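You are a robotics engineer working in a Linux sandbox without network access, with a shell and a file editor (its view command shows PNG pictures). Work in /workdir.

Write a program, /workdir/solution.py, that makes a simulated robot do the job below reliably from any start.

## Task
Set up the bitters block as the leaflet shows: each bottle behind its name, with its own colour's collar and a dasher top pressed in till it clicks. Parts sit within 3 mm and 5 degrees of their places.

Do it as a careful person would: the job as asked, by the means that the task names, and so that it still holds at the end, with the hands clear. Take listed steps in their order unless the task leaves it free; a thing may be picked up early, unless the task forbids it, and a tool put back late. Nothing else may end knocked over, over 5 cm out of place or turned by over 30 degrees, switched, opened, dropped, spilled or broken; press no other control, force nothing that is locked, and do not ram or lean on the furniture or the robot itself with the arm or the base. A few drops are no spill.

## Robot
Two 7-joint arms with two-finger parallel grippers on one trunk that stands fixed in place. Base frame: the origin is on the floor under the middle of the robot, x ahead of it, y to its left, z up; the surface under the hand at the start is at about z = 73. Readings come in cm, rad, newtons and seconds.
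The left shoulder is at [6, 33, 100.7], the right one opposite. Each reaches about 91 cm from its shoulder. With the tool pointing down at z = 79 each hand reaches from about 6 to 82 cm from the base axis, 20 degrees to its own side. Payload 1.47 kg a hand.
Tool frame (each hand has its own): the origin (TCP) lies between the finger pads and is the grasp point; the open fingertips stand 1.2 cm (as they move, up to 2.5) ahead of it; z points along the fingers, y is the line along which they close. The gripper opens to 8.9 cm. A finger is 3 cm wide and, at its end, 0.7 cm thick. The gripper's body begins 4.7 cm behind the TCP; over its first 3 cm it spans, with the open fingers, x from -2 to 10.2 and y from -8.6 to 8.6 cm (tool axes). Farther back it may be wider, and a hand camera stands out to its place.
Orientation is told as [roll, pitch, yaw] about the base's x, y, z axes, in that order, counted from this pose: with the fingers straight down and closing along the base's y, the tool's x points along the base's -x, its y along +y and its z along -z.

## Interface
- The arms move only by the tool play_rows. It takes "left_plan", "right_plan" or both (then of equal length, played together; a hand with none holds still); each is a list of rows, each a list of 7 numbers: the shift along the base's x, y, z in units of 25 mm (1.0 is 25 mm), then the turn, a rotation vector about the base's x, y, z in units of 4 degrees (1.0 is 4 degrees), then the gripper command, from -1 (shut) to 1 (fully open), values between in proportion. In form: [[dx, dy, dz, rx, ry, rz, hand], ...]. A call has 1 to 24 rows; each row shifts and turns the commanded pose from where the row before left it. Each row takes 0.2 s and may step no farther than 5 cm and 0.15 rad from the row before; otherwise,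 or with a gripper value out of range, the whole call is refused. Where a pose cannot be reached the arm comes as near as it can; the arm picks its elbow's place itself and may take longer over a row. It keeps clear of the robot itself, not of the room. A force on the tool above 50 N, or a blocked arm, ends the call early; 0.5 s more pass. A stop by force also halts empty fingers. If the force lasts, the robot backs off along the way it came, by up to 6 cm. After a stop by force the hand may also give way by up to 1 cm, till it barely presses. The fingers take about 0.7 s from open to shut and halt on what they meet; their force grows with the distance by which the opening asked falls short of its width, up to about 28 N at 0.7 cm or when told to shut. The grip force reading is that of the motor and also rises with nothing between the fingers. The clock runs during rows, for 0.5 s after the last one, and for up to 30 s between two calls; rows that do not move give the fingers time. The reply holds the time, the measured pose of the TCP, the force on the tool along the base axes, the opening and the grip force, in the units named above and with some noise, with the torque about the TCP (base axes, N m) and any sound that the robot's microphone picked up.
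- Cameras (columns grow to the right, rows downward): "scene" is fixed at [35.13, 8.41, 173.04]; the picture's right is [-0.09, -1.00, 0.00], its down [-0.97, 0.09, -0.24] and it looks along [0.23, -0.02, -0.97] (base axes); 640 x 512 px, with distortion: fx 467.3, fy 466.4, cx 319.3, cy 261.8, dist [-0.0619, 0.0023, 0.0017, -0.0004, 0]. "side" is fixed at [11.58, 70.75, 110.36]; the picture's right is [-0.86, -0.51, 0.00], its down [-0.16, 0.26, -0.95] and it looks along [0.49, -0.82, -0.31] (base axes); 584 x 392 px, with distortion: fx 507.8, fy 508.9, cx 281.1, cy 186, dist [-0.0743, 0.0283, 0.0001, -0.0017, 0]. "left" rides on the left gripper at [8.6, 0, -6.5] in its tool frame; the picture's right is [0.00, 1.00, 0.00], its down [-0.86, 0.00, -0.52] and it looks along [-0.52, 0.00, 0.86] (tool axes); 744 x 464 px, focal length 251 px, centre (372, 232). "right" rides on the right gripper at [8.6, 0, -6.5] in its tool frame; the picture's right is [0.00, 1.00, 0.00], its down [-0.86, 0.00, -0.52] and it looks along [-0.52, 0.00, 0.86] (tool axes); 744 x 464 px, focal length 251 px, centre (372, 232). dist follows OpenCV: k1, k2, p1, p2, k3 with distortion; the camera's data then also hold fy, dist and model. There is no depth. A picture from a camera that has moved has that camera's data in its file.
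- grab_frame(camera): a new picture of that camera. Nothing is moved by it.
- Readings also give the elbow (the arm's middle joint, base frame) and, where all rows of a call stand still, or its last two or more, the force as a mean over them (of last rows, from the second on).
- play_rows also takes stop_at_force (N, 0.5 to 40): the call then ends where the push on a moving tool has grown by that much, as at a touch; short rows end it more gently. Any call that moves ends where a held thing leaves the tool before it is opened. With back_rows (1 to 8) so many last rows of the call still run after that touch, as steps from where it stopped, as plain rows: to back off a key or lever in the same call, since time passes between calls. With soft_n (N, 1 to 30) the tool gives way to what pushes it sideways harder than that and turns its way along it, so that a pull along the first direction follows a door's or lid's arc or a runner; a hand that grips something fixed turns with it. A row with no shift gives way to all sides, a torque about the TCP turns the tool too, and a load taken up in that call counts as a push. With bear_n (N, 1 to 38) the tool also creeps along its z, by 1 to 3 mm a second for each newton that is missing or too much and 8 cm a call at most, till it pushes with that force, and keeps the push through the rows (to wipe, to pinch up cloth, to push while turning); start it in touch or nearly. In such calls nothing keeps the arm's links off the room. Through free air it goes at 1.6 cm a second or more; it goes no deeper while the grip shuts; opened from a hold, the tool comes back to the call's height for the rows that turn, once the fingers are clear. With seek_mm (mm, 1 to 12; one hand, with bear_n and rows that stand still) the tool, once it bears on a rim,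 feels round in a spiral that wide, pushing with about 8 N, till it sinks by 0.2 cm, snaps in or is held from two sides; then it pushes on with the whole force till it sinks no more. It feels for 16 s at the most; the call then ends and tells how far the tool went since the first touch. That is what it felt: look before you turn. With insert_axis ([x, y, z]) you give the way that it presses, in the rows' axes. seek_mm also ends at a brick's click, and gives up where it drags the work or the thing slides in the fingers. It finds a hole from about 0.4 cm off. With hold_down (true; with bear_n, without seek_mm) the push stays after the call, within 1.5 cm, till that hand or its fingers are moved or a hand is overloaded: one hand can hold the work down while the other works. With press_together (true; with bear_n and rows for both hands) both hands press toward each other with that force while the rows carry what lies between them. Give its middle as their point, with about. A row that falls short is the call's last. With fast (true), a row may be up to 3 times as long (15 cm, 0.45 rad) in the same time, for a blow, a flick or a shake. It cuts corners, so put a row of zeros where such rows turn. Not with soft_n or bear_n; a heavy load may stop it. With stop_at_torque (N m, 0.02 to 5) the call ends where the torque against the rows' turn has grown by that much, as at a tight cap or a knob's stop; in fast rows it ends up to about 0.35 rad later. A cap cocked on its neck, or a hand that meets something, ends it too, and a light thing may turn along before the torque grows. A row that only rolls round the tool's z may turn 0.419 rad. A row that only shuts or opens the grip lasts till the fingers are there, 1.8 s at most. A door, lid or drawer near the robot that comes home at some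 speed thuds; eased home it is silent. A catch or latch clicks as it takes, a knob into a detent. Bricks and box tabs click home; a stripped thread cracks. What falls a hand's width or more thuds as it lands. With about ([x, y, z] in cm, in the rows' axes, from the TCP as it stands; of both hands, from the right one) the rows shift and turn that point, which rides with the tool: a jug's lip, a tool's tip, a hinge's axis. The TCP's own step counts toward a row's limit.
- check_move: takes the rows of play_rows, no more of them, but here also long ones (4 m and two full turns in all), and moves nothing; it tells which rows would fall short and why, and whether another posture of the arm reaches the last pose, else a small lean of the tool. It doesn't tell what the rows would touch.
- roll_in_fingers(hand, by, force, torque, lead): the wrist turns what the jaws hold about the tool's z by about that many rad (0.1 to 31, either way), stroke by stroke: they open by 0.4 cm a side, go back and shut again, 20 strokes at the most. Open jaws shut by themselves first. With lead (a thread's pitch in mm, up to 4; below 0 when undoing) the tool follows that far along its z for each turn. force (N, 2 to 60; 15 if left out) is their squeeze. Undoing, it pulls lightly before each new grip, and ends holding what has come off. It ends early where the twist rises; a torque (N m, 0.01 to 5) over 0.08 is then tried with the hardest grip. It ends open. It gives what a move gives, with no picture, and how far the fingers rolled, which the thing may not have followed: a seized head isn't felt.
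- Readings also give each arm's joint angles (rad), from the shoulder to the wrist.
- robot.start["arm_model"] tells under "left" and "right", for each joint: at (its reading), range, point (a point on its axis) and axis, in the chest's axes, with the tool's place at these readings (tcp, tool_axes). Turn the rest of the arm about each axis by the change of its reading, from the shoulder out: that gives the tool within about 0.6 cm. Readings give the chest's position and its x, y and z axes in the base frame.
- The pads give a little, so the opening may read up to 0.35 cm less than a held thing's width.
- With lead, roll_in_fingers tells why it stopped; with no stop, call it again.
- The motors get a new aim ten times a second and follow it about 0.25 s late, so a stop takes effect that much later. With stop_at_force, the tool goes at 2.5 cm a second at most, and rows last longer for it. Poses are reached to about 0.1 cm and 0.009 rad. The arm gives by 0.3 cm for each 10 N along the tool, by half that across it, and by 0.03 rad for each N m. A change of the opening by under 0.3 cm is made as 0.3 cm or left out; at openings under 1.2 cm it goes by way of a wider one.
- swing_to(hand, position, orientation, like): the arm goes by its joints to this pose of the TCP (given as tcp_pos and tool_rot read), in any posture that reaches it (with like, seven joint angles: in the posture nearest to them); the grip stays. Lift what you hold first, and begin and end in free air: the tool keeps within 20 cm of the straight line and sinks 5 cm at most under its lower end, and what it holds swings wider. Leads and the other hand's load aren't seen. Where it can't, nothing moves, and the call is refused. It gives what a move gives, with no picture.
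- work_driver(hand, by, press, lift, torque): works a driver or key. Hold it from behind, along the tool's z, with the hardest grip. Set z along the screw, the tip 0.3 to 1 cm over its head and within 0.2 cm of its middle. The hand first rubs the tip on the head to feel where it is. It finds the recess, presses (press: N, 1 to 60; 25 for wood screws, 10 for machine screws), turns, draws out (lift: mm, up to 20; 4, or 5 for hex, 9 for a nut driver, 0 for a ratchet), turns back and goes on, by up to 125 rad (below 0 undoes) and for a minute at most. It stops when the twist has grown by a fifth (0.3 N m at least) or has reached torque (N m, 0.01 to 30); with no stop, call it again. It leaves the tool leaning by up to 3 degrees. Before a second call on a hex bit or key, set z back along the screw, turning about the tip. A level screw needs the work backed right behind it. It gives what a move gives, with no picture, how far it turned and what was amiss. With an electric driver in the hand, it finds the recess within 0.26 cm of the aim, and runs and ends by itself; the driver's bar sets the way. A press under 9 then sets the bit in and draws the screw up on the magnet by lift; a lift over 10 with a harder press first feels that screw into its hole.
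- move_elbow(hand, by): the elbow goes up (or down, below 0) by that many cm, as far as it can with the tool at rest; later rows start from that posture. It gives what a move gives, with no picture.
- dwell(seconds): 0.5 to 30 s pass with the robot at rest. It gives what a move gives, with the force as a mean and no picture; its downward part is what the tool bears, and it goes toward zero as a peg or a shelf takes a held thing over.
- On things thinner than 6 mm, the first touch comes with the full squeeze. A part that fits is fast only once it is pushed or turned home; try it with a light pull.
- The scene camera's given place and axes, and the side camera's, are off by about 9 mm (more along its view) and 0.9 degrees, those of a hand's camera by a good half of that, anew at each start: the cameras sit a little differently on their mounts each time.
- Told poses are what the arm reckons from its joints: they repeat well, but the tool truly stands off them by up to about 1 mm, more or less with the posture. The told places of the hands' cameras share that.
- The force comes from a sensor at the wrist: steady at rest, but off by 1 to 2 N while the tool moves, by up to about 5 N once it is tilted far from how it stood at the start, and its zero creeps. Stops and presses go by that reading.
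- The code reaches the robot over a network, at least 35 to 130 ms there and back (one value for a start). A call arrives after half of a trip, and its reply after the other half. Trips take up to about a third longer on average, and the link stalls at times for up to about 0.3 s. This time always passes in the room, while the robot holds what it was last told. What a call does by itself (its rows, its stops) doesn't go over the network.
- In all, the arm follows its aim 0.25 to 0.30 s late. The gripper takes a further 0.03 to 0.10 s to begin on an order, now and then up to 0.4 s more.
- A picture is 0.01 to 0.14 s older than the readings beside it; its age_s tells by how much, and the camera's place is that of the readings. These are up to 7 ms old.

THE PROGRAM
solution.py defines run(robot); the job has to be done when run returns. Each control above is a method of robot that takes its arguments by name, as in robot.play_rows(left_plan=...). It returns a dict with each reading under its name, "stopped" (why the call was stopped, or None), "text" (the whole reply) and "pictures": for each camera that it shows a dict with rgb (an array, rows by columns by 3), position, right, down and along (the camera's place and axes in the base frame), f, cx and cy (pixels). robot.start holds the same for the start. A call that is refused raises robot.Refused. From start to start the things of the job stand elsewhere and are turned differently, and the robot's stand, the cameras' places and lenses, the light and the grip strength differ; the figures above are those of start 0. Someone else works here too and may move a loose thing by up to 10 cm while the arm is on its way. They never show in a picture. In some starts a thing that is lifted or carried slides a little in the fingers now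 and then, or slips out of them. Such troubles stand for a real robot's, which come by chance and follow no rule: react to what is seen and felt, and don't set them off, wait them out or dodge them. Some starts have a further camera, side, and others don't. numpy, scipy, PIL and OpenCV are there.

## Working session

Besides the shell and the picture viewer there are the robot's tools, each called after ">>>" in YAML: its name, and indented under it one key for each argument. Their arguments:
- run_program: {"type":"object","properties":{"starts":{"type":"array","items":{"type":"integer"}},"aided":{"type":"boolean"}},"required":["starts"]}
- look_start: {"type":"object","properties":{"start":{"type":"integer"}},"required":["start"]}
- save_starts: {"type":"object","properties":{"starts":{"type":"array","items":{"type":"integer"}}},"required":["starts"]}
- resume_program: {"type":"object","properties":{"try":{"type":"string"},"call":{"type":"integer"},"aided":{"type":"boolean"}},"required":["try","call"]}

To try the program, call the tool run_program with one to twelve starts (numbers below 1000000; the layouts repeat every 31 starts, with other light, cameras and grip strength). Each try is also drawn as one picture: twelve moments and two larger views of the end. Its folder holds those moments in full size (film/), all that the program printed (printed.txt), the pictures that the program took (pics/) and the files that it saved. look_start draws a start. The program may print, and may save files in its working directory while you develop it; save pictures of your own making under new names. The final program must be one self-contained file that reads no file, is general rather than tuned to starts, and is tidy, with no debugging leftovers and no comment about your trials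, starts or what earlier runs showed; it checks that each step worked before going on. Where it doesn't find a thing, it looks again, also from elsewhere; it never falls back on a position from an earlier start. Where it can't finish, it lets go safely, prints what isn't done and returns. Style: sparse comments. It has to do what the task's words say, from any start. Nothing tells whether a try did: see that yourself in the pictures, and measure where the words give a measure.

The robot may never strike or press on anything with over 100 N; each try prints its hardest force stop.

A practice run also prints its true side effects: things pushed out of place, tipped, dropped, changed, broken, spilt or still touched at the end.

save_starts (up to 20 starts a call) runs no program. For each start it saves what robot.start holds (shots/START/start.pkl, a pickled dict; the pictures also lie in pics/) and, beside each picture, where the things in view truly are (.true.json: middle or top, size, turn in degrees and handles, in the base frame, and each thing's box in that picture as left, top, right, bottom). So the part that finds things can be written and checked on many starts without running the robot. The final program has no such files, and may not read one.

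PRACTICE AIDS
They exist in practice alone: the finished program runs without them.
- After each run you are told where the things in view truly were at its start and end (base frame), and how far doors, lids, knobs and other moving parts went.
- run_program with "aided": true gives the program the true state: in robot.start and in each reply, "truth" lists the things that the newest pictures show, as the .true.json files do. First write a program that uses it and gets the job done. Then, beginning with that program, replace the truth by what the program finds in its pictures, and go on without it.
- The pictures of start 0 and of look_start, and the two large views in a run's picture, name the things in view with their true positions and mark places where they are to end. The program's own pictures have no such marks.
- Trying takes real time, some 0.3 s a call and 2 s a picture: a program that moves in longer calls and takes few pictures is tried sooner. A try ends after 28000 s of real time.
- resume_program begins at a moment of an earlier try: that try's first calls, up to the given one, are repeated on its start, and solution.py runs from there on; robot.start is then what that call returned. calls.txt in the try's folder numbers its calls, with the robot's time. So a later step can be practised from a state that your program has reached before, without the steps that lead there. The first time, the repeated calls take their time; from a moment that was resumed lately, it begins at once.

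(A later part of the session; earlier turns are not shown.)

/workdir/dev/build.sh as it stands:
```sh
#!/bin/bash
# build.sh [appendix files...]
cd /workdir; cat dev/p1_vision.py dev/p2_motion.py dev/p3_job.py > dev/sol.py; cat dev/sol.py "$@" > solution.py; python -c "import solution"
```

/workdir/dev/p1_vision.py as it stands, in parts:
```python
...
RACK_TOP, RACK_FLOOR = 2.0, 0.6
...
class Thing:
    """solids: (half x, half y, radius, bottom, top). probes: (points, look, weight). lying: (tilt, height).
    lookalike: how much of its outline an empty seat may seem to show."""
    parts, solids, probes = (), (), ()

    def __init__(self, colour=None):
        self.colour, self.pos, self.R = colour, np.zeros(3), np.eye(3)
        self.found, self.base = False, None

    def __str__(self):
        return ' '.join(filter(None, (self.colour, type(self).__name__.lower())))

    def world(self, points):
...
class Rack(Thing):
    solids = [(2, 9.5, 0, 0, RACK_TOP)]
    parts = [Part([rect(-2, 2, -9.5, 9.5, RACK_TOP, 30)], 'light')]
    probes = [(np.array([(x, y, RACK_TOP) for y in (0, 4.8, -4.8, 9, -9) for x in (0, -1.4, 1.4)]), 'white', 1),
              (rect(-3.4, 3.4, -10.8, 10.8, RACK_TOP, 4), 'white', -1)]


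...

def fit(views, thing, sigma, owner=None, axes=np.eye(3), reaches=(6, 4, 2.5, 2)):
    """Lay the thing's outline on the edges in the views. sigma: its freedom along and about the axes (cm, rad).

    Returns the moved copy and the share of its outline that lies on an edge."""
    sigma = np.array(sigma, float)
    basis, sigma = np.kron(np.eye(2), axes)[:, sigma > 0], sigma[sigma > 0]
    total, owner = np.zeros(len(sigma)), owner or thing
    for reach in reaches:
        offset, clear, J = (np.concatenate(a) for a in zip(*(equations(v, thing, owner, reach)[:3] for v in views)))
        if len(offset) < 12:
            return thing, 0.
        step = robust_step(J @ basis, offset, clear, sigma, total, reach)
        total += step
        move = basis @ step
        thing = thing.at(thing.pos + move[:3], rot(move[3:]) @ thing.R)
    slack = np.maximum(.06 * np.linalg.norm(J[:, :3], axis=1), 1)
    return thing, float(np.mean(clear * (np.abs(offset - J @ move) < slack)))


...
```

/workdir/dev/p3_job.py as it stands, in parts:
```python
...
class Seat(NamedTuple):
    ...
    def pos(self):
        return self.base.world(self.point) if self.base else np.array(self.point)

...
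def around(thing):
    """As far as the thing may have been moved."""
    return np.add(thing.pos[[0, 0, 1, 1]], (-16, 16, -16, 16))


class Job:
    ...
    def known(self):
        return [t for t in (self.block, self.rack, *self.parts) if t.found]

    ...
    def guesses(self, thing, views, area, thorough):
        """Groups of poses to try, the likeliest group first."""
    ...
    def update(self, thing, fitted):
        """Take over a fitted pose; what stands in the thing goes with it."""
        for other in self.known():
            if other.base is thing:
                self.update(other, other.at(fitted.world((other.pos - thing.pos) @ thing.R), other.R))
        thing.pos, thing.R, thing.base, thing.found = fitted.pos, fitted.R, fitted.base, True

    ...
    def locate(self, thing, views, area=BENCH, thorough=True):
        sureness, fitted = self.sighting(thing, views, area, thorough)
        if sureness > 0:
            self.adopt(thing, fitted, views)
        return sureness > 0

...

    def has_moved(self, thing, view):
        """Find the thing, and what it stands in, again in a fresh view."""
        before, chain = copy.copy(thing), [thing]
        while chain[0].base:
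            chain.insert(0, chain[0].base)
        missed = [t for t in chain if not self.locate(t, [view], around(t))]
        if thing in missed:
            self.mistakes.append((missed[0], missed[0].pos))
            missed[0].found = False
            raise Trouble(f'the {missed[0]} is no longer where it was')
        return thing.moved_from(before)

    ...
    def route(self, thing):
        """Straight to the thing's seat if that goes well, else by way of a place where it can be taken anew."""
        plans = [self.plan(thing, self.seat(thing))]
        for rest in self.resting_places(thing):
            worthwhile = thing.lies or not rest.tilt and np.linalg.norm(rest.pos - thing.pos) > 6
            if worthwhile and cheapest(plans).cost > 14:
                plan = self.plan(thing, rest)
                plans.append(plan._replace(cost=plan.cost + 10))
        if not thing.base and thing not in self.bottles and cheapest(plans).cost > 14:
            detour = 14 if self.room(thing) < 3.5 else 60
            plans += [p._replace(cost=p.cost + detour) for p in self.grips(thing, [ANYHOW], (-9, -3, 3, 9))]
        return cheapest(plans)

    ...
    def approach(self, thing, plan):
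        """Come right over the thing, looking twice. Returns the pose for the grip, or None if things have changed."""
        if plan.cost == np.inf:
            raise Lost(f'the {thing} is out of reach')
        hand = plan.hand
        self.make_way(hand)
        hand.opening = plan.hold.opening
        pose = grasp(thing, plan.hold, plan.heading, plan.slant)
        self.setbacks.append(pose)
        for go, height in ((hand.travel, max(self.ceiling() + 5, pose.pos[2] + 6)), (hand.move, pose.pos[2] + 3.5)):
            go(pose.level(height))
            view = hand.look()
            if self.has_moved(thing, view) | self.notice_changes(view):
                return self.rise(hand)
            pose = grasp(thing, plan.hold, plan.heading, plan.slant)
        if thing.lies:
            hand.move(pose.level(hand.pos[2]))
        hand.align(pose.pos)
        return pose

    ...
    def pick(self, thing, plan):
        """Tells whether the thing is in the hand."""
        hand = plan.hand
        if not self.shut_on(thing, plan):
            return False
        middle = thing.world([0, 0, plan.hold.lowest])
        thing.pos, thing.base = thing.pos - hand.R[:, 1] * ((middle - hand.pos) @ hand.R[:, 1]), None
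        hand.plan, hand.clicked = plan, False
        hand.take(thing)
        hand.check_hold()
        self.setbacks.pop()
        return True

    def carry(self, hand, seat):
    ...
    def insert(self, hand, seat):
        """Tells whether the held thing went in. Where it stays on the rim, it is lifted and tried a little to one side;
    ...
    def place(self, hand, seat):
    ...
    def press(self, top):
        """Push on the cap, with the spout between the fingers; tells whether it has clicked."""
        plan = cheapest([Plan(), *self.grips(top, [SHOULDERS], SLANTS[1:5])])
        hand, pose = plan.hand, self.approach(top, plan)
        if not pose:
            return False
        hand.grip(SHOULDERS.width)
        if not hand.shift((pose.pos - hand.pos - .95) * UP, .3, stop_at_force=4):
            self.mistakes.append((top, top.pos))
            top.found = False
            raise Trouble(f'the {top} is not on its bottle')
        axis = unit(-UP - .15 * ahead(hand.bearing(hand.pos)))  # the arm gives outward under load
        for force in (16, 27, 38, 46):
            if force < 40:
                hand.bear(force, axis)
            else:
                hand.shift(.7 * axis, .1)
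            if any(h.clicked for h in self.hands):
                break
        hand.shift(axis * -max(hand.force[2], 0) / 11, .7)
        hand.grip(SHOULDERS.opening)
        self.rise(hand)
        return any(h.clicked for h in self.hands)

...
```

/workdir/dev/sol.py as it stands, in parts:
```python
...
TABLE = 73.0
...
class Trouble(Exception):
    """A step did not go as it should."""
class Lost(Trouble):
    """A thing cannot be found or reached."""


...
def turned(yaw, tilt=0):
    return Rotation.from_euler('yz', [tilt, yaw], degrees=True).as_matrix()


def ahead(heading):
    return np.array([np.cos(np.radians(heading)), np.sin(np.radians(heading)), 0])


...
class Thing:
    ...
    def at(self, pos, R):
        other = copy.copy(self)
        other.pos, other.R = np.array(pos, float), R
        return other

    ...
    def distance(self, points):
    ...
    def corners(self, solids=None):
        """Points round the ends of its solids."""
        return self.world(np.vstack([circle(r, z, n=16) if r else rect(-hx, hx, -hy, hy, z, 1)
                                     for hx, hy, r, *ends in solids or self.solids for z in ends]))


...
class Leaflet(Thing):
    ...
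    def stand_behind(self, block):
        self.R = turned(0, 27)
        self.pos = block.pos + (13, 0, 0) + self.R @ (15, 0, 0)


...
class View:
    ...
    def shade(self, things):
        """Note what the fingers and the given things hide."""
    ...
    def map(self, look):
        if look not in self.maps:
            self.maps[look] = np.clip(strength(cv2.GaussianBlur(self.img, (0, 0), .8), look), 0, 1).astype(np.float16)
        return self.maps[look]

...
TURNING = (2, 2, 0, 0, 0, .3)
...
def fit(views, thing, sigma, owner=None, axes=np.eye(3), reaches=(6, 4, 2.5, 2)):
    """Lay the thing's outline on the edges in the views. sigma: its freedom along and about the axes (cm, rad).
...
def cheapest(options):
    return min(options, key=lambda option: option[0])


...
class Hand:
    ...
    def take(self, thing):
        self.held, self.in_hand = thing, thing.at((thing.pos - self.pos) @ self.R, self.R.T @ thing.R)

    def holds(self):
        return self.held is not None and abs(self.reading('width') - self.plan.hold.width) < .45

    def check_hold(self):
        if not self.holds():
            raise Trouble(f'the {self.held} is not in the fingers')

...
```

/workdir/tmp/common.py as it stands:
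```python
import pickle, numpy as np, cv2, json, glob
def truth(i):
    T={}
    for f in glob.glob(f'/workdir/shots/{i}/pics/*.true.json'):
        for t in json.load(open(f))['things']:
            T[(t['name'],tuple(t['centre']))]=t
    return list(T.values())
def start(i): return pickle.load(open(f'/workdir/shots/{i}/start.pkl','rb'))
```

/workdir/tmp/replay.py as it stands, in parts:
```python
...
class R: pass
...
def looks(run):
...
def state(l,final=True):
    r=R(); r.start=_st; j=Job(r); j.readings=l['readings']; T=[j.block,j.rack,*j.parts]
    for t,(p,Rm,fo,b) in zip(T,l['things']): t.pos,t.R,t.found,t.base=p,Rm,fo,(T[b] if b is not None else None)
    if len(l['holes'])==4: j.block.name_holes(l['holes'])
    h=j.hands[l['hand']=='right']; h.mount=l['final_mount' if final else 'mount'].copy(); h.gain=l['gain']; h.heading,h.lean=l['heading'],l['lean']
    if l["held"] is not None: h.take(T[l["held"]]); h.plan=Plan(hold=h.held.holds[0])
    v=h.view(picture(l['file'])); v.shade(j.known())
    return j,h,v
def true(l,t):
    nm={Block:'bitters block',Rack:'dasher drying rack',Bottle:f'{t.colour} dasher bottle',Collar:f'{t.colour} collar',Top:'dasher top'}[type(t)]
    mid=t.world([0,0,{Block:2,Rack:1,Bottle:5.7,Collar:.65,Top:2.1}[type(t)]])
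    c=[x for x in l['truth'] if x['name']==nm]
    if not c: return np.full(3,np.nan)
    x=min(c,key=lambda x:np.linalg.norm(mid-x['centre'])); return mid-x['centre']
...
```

```bash
cd /workdir; cat > tmp/b7.py <<'E'
import sys,os,re; sys.path.insert(0,'/workdir/tmp')
from replay import *
from multiprocessing import Pool
def one(run):
    out=[]; rng=np.random.default_rng(1); L=looks(run)[10:]
    for l in L:
        j,h,v=state(l); j.leaflet.stand_behind(j.block)
        for base in (j.rack,j.block):
            if base is j.rack: near=l['held'] is None and any(t.base is base and np.linalg.norm((t.pos-h.pos)[:2])<4 for t in j.tops) and h.pos[2]>88
            else: near=l['held'] is not None and base.distance(h.held.pos*(1,1,0)+(0,0,75))<2 and rng.random()<.4
            if not near or not np.linalg.norm(true(l,base))<.6: continue
            for mode in ('along','any'):
                j,h,v=state(l); j.leaflet.stand_behind(j.block); b=j.rack if isinstance(base,Rack) else j.block
                real=copy.copy(b); q0=fit([v],b,TURNING)[1]
                d={'along':b.R[:,1]*rng.choice((-1,1))*rng.uniform(2,10),'any':ahead(rng.uniform(0,360))*rng.uniform(2,10)}[mode]
                j.update(b,b.at(b.pos+d,turned(rng.uniform(-10,10)*(mode=='any'))@b.R)); v.shade(j.known())
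                G=[[(round(q,2),round(np.linalg.norm(true(l,f)),1)) for f,q in (fit([v],g,TURNING,b) for g in gs)] for gs in j.guesses(b,[v],around(b),True)]
                q1=fit([v],real,TURNING,b)[1]
                ok=j.locate(b,[v],around(b))
                if not(ok and np.linalg.norm(true(l,b))<.7): out.append(f'{b} {mode} {run} {l["k"]} {type(h.held).__name__} ok {ok} d {np.linalg.norm(d):.1f} q0 {q0:.2f} q1 {q1:.2f} {G}')
    return out
if __name__=='__main__':
    runs=[os.path.basename(r) for p in sys.argv[1:] for r in sorted(glob.glob(f'/workdir/runs/{p}*'))]
    with Pool(2) as p: R=[x for o in p.map(one,runs,1) for x in o]
    print('\n'.join(sorted(R)))
E
python tmp/b7.py 017 | cut -c1-170
```

```text
block along 017_start1 34 Bottle ok False d 4.4 q0 0.97 q1 0.39 [[(0.06, 3.6)], [(0.06, 5.1), (0.02, 7.9), (0.07, 7.6)]]
block along 017_start1 64 Top ok False d 8.8 q0 0.94 q1 0.65 [[(0.1, 9.9)], [(0.3, 7.3), (0.25, 14.7), (0.11, 6.0)]]
block along 017_start10 37 Bottle ok False d 9.8 q0 0.76 q1 0.45 [[(0.03, 10.1)], [(0.05, 5.9), (0.03, 9.1), (0.03, 8.4)]]
block along 017_start10 41 Collar ok False d 8.2 q0 0.75 q1 0.62 [[(0.22, 7.5)], [(0.25, 7.4), (0.1, 14.9), (0.09, 15.0)]]
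block along 017_start11 24 Bottle ok False d 4.5 q0 0.82 q1 0.74 [[(0.03, 4.4)], [(0.12, 3.0), (0.2, 7.6), (0.21, 7.5)]]
block along 017_start11 32 Bottle ok False d 4.4 q0 0.64 q1 0.39 [[(0.07, 4.6)], [(0.12, 4.9), (0.06, 1.4), (0.09, 3.9)]]
block along 017_start2 25 Bottle ok False d 4.4 q0 0.80 q1 0.69 [[(0.04, 3.9)], [(0.07, 4.5), (0.19, 7.7), (0.27, 2.5)]]
block along 017_start2 78 Top ok True d 7.1 q0 0.78 q1 0.69 [[(0.77, 7.3)], [(0.53, 7.3), (0.36, 7.5), (0.6, 7.1)]]
block along 017_start3 26 Bottle ok False d 4.5 q0 0.88 q1 0.80 [[(0.06, 4.2)], [(0.27, 2.8), (0.21, 7.7), (0.21, 7.7)]]
block along 017_start3 75 Top ok False d 8.8 q0 0.87 q1 0.65 [[(0.13, 8.7)], [(0.22, 14.8), (0.26, 7.4), (0.05, 13.8)]]
block along 017_start3 91 Top ok False d 2.5 q0 0.90 q1 0.45 [[(0.21, 2.2)], [(0.16, 4.6), (0.15, 4.9), (0.09, 7.9)]]
block along 017_start4 25 Bottle ok True d 6.3 q0 0.76 q1 0.76 [[(0.33, 7.3)], [(0.27, 14.8), (0.26, 14.8), (0.22, 1.1)]]
block along 017_start4 34 Bottle ok False d 4.2 q0 0.77 q1 0.77 [[(0.03, 4.0)], [(0.08, 9.1), (0.07, 7.2), (0.07, 10.0)]]
block along 017_start6 33 Bottle ok False d 4.5 q0 0.76 q1 0.85 [[(0.07, 5.1)], [(0.15, 9.6), (0.13, 9.4), (0.18, 7.2)]]
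block along 017_start6 39 Bottle ok False d 4.4 q0 0.71 q1 0.32 [[(0.04, 5.1)], [(0.07, 5.0), (0.06, 3.6), (0.07, 0.5)]]
block along 017_start8 24 Bottle ok False d 4.5 q0 0.95 q1 0.56 [[(0.08, 4.4)], [(0.12, 15.4), (0.08, 14.6), (0.07, 13.7)]]
block along 017_start8 28 Bottle ok False d 4.4 q0 0.56 q1 0.52 [[(0.02, 4.0)], [(0.07, 5.0), (0.06, 4.9), (0.07, 7.5)]]
block any 017_start1 34 Bottle ok False d 8.0 q0 0.97 q1 0.32 [[(0.16, 8.6)], [(0.09, 3.8), (0.08, 4.8), (0.04, 8.9)]]
block any 017_start10 37 Bottle ok False d 9.8 q0 0.76 q1 0.47 [[(0.03, 10.0)], [(0.13, 4.2), (0.11, 2.6), (0.19, 4.1)]]
block any 017_start10 41 Collar ok False d 2.5 q0 0.75 q1 0.46 [[(0.06, 2.1)], [(0.06, 8.1), (0.09, 3.4), (0.08, 10.1)]]
block any 017_start10 61 Collar ok False d 8.3 q0 0.83 q1 0.38 [[(0.07, 8.8)], [(0.04, 8.5), (0.04, 8.4), (0.06, 6.0)]]
block any 017_start11 24 Bottle ok False d 8.0 q0 0.82 q1 0.62 [[(0.04, 7.9)], [(0.3, 2.7), (0.31, 3.0), (0.09, 4.1)]]
block any 017_start11 32 Bottle ok False d 8.0 q0 0.64 q1 0.42 [[(0.17, 8.3)], [(0.06, 9.0), (0.1, 1.5), (0.08, 8.1)]]
block any 017_start2 17 Bottle ok False d 8.0 q0 0.68 q1 0.56 [[(0.03, 7.3)], [(0.12, 2.1), (0.23, 1.1), (0.08, 5.1)]]
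block any 017_start2 25 Bottle ok True d 8.0 q0 0.80 q1 0.67 [[(0.36, 8.9)], [(0.25, 2.5), (0.09, 3.8), (0.21, 2.3)]]
block any 017_start2 78 Top ok False d 5.4 q0 0.78 q1 0.45 [[(0.08, 5.4)], [(0.32, 0.5), (0.16, 5.9), (0.07, 7.5)]]
block any 017_start3 34 Bottle ok False d 8.0 q0 0.97 q1 0.52 [[(0.03, 8.4)], [(0.11, 7.7), (0.05, 8.7), (0.05, 6.2)]]
block any 017_start3 91 Top ok False d 3.4 q0 0.90 q1 0.43 [[(0.18, 3.9)], [(0.14, 4.7), (0.04, 6.7), (0.13, 4.2)]]
block any 017_start4 25 Bottle ok False d 5.2 q0 0.76 q1 0.76 [[(0.02, 5.3)], [(0.27, 14.8), (0.26, 14.8), (0.21, 1.1)]]
block any 017_start4 34 Bottle ok False d 4.2 q0 0.77 q1 0.77 [[(0.07, 4.1)], [(0.09, 8.2), (0.05, 9.8), (0.1, 7.3)]]
block any 017_start6 33 Bottle ok False d 8.0 q0 0.76 q1 0.59 [[(0.08, 8.0)], [(0.1, 6.5), (0.15, 4.6), (0.1, 7.6)]]
block any 017_start6 39 Bottle ok False d 8.0 q0 0.71 q1 0.51 [[(0.11, 7.8)], [(0.12, 7.8), (0.11, 8.6), (0.05, 2.5)]]
block any 017_start8 24 Bottle ok False d 8.0 q0 0.95 q1 0.53 [[(0.06, 7.5)], [(0.11, 7.9), (0.08, 7.1), (0.1, 3.7)]]
block any 017_start8 28 Bottle ok False d 8.0 q0 0.56 q1 0.54 [[(0.07, 7.9)], [(0.15, 6.2), (0.1, 3.1), (0.13, 9.1)]]
block any 017_start8 36 Collar ok False d 2.5 q0 0.74 q1 0.52 [[(0.08, 2.5)], [(0.1, 3.9), (0.06, 8.2), (0.09, 2.6)]]
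block any 017_start8 48 Collar ok False d 8.3 q0 0.63 q1 0.30 [[(0.1, 8.5)], [(0.26, 0.4), (0.12, 1.1), (0.07, 7.9)]]
block any 017_start8 68 Top ok False d 7.8 q0 0.71 q1 0.41 [[(0.1, 7.7)], [(0.13, 4.0), (0.18, 2.2), (0.04, 6.8)]]
block any 017_start8 74 Top ok False d 7.3 q0 0.66 q1 0.31 [[(0.13, 7.7)], [(0.1, 3.3), (0.06, 8.3), (0.12, 8.7)]]
rack along 017_start1 56 NoneType ok True d 2.3 q0 1.00 q1 1.00 [[(0.77, 2.3)], [(0.83, 1.4), (0.73, 3.7), (0.8, 1.4)]]
rack along 017_start1 62 NoneType ok True d 6.1 q0 1.00 q1 1.00 [[(0.63, 6.0)], [(0.81, 1.0), (0.72, 3.1), (0.18, 1.3)]]
rack along 017_start10 75 NoneType ok True d 6.7 q0 1.00 q1 1.00 [[(0.56, 6.8)], [(0.43, 22.0), (0.51, 22.0), (0.12, 20.7)]]
rack along 017_start10 98 NoneType ok True d 2.0 q0 1.00 q1 1.00 [[(0.83, 2.3)], [(0.12, 23.1), (0.73, 1.9), (0.09, 22.8)]]
rack along 017_start11 66 NoneType ok True d 8.0 q0 1.00 q1 1.00 [[(0.49, 8.2)], [(0.7, 5.6), (0.81, 2.9), (0.83, 0.9)]]
rack along 017_start2 68 NoneType ok True d 3.2 q0 1.00 q1 1.00 [[(0.7, 3.4)], [(0.75, 2.9), (0.31, 0.6), (0.14, 6.8)]]
rack along 017_start2 82 NoneType ok True d 7.4 q0 1.00 q1 1.00 [[(0.7, 7.8)], [(0.47, 8.1), (0.54, 6.4), (0.73, 1.6)]]
rack along 017_start3 73 NoneType ok True d 6.1 q0 1.00 q1 1.00 [[(0.73, 6.0)], [(0.85, 1.0), (0.73, 3.1), (0.77, 2.0)]]
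rack along 017_start8 50 NoneType ok True d 3.5 q0 1.00 q1 1.00 [[(0.69, 2.9)], [(0.7, 2.9), (0.13, 2.0), (0.17, 1.3)]]
rack any 017_start10 94 NoneType ok True d 7.5 q0 0.98 q1 0.98 [[(0.01, 7.3)], [(0.44, 25.1), (0.11, 25.6), (0.76, 1.5)]]
rack any 017_start10 98 NoneType ok False d 7.8 q0 1.00 q1 1.00 [[(0.01, 7.7)], [(0.13, 23.3), (0.15, 24.6), (0.13, 25.1)]]
rack any 017_start11 66 NoneType ok True d 8.4 q0 1.00 q1 1.00 [[(0.48, 8.2)], [(0.82, 1.0), (0.81, 4.5), (0.72, 3.5)]]
rack any 017_start2 62 NoneType ok True d 8.7 q0 1.00 q1 1.00 [[(0.49, 8.3)], [(0.78, 1.5), (0.63, 4.8), (0.72, 3.5)]]
```

```bash
cd /workdir; python - <<'E'
def sub(f,a,b):
    s=open(f).read(); assert s.count(a)==1,(a,s.count(a)); open(f,'w').write(s.replace(a,b))
f='dev/p1_vision.py'
sub(f,"def fit(views, thing, sigma, owner=None, axes=np.eye(3), reaches=(6, 4, 2.5, 2)):","def fit(views, thing, sigma, owner=None, axes=np.eye(3)):")
sub(f,"""    total, owner = np.zeros(len(sigma)), owner or thing
    for reach in reaches:""","""    total, owner = np.zeros(len(sigma)), owner or thing
    for reach in thing.reaches:""")
sub(f,'''    lookalike: how much of its outline an empty seat may seem to show."""
    parts, solids, probes = (), (), ()
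''','''    lookalike: how much of its outline an empty seat may seem to show. reaches: how far its edges are sought, in px."""
    parts, solids, probes, reaches = (), (), (), (6, 4, 2.5, 2)
''')
sub(f,"""    solids = [(2, 9.5, 0, 0, RACK_TOP)]
""","""    solids, reaches = [(2, 9.5, 0, 0, RACK_TOP)], (24, 12, *Thing.reaches)
""")
E
grep -n "reaches" dev/*.py tmp/*.py | grep -v "^dev/sol\|p2_old\|p3_old" | cut -c1-160; bash dev/build.sh; python tmp/b6.py 016 017
```

```text
dev/p1_vision.py:86:    lookalike: how much of its outline an empty seat may seem to show. reaches: how far its edges are sought, in px."""
dev/p1_vision.py:87:    parts, solids, probes, reaches = (), (), (), (6, 4, 2.5, 2)
dev/p1_vision.py:155:    solids, reaches = [(2, 9.5, 0, 0, RACK_TOP)], (24, 12, *Thing.reaches)
dev/p1_vision.py:448:    for reach in thing.reaches:
dev/p1_vision.py:460:def calibrate(views, things, reaches):
dev/p1_vision.py:468:    for reach in reaches:
dev/vis0.py:122:def fit(views, things, reaches=(6, 4, 2.5, 2), calibrate=False, log=None):
dev/vis0.py:128:    for reach in reaches:
tmp/cal.py:16:        r,qr=max((fit(W[2:3],x,TURNING,r,reaches=(8,6,4,2.5,2)) for x in c),key=lambda r:r[1])
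tmp/cal2.py:16:        r,qr=max((fit(W[2:3],x,TURNING,r,reaches=(8,6,4,2.5,2)) for x in c),key=lambda r:r[1])
rack none 95 right 95 missed 0 wrong 0
rack along 95 right 85 missed 0 wrong 10
rack any 95 right 91 missed 0 wrong 4
block none 67 right 67 missed 0 wrong 0
block along 67 right 27 missed 25 wrong 15
block any 67 right 30 missed 36 wrong 1
```

```bash
cd /workdir; python - <<'E'
def sub(f,a,b):
    s=open(f).read(); assert s.count(a)==1,(a,s.count(a)); open(f,'w').write(s.replace(a,b))
f='dev/p3_job.py'
sub(f,"""        if thing in missed:
            self.mistakes.append((missed[0], missed[0].pos))
            missed[0].found = False
            raise Trouble(f'the {missed[0]} is no longer where it was')
""","""        if thing in missed:
            raise self.doubt(missed[0], 'is no longer where it was')
""")
sub(f,"""    def has_moved(self, thing, view):
""","""    def doubt(self, thing, why):
        \"\"\"Have the thing sought anew, with less trust in that place. Returns the trouble to raise.\"\"\"
        self.mistakes.append((thing, thing.pos))
        thing.found = False
        return Trouble(f'the {thing} {why}')

    def has_moved(self, thing, view):
""")
sub(f,"""            raise Lost(f'the {thing} is out of reach')
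""","""            raise self.doubt(thing, 'is out of reach')
""")
sub(f,"""            self.mistakes.append((top, top.pos))
            top.found = False
            raise Trouble(f'the {top} is not on its bottle')
""","""            raise self.doubt(top, 'is not on its bottle')
""")
sub(f,"""        hand.take(thing)
        hand.check_hold()
        self.setbacks.pop()
""","""        hand.take(thing)
        if not hand.holds():
            raise self.doubt(thing, 'was not caught')
        self.setbacks.pop()
""")
sub('dev/p1_vision.py','"""A thing cannot be found or reached."""','"""A thing cannot be found."""')
E
bash dev/build.sh; grep -n "Lost" dev/sol.py; python tmp/b1.py 020 021 2>&1 | cut -c1-150 | grep -v "120 120" | tail -30; cat tmp/t3.py | head -50
```

```text
38:class Lost(Trouble):
1008:        raise Lost(f'the {thing} is nowhere to be seen')
1339:                self.recover(put_down=turn % 3 == 2 or isinstance(trouble, Lost))
1340:                if isinstance(trouble, Lost):
1348:                with suppress(Lost if thing is not self.block else ()):
020_start34 82 1 su 0.16 [ 0.12 -0.02 -0.4 ] 0 23 73.6 [41.5, -3.6, 76.1] BAD
021_start43 48 1 su 0.18 [-0.04  0.11  0.13] 67 90 73.51 [39.4, 3.4, 74.2] BAD
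021_start44 62 1 su 0.07 [-1.51 -1.16 -0.15] 90 79 75.95 [45.9, -7.5, 76.1] BAD
021_start44 62 2 su 0.06 [-0.16  0.21 -0.4 ] 0 79 73.6 [45.9, -7.5, 76.1] BAD
021_start44 62 3 su 0.05 [-0.15  0.22 -0.4 ] 0 79 73.6 [45.9, -7.5, 76.1] BAD
021_start44 72 1 su 0.08 [-1.22 -0.3  -0.15] 90 77 75.95 [45.8, -7.9, 76.1] BAD
021_start45 81 1 su -0.08 [39.96 21.64 71.  ] 0 90 74.7 [9.3, -19.9, 5.8] BAD
021_start45 81 2 su -0.10 [39.99 22.45 71.  ] 0 90 74.7 [9.3, -19.9, 5.8] BAD
021_start45 81 3 su -0.07 [61.52 16.04 73.3 ] 0 90 77.0 [9.3, -19.9, 5.8] BAD
021_start45 201 1 su -0.11 [58.02  8.27 68.45] 90 90 74.25 [9.3, -19.9, 5.8] BAD
021_start45 201 2 su -0.07 [57.93 31.18 72.45] 90 90 78.25 [9.3, -19.9, 5.8] BAD
021_start45 201 3 su -0.02 [57.93 31.11 72.53] 67 90 77.51 [9.3, -19.9, 5.8] BAD
69 right & sure 56 right, unsure 1 wrong & sure 2 wrong >.06 3 wrong unsure 7
from replay import *
from multiprocessing import Pool
def one(run):
    out=[]; n=0
    for l in looks(run)[10:]:
        if len(l['holes'])<4: continue
        j,h,v=state(l); j.leaflet.stand_behind(j.block)
        for t in j.resting():
            if t in j.parts and np.linalg.norm((t.pos-v.tool_pos)[:2])<3 and not t.lies and not (t.base and t.base is not j.rack) and t.tilt<1:
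                su,f=j.sighting(t,[v],around(t)); n+=1
                if f is None or f.tilt>1 or su<.08: out.append(f'{run} k{l["k"]} {t} su {su:.2f} tilt {f and f.tilt:.0f} {f and f.pos-t.pos}')
    return n,out
if __name__=='__main__':
    R=Pool(2).map(one,[r.split('/')[-2] for p in ('015','016','018') for r in sorted(glob.glob(f'../runs/{p}_*/looks.pkl'))])
    print(sum(r[0] for r in R)); print('\n'.join(sum((r[1] for r in R),[])))
```

```bash
cd /workdir; python - <<'E'
def sub(f,a,b):
    s=open(f).read(); assert s.count(a)==1,(a,s.count(a)); open(f,'w').write(s.replace(a,b))
f='dev/p3_job.py'
sub(f,"""        if not thing.base and thing not in self.bottles and cheapest(plans).cost > 14:
""","""        on_bench = not thing.base and thing.corners()[:, 2].min() < TABLE + .5
        if on_bench and thing not in self.bottles and cheapest(plans).cost > 14:
""")
E
bash dev/build.sh dev/log.py; rm -f log.txt looks.pkl; ls
```

```text
dev
pics
runs
shots
solution.py
start0
tmp
```

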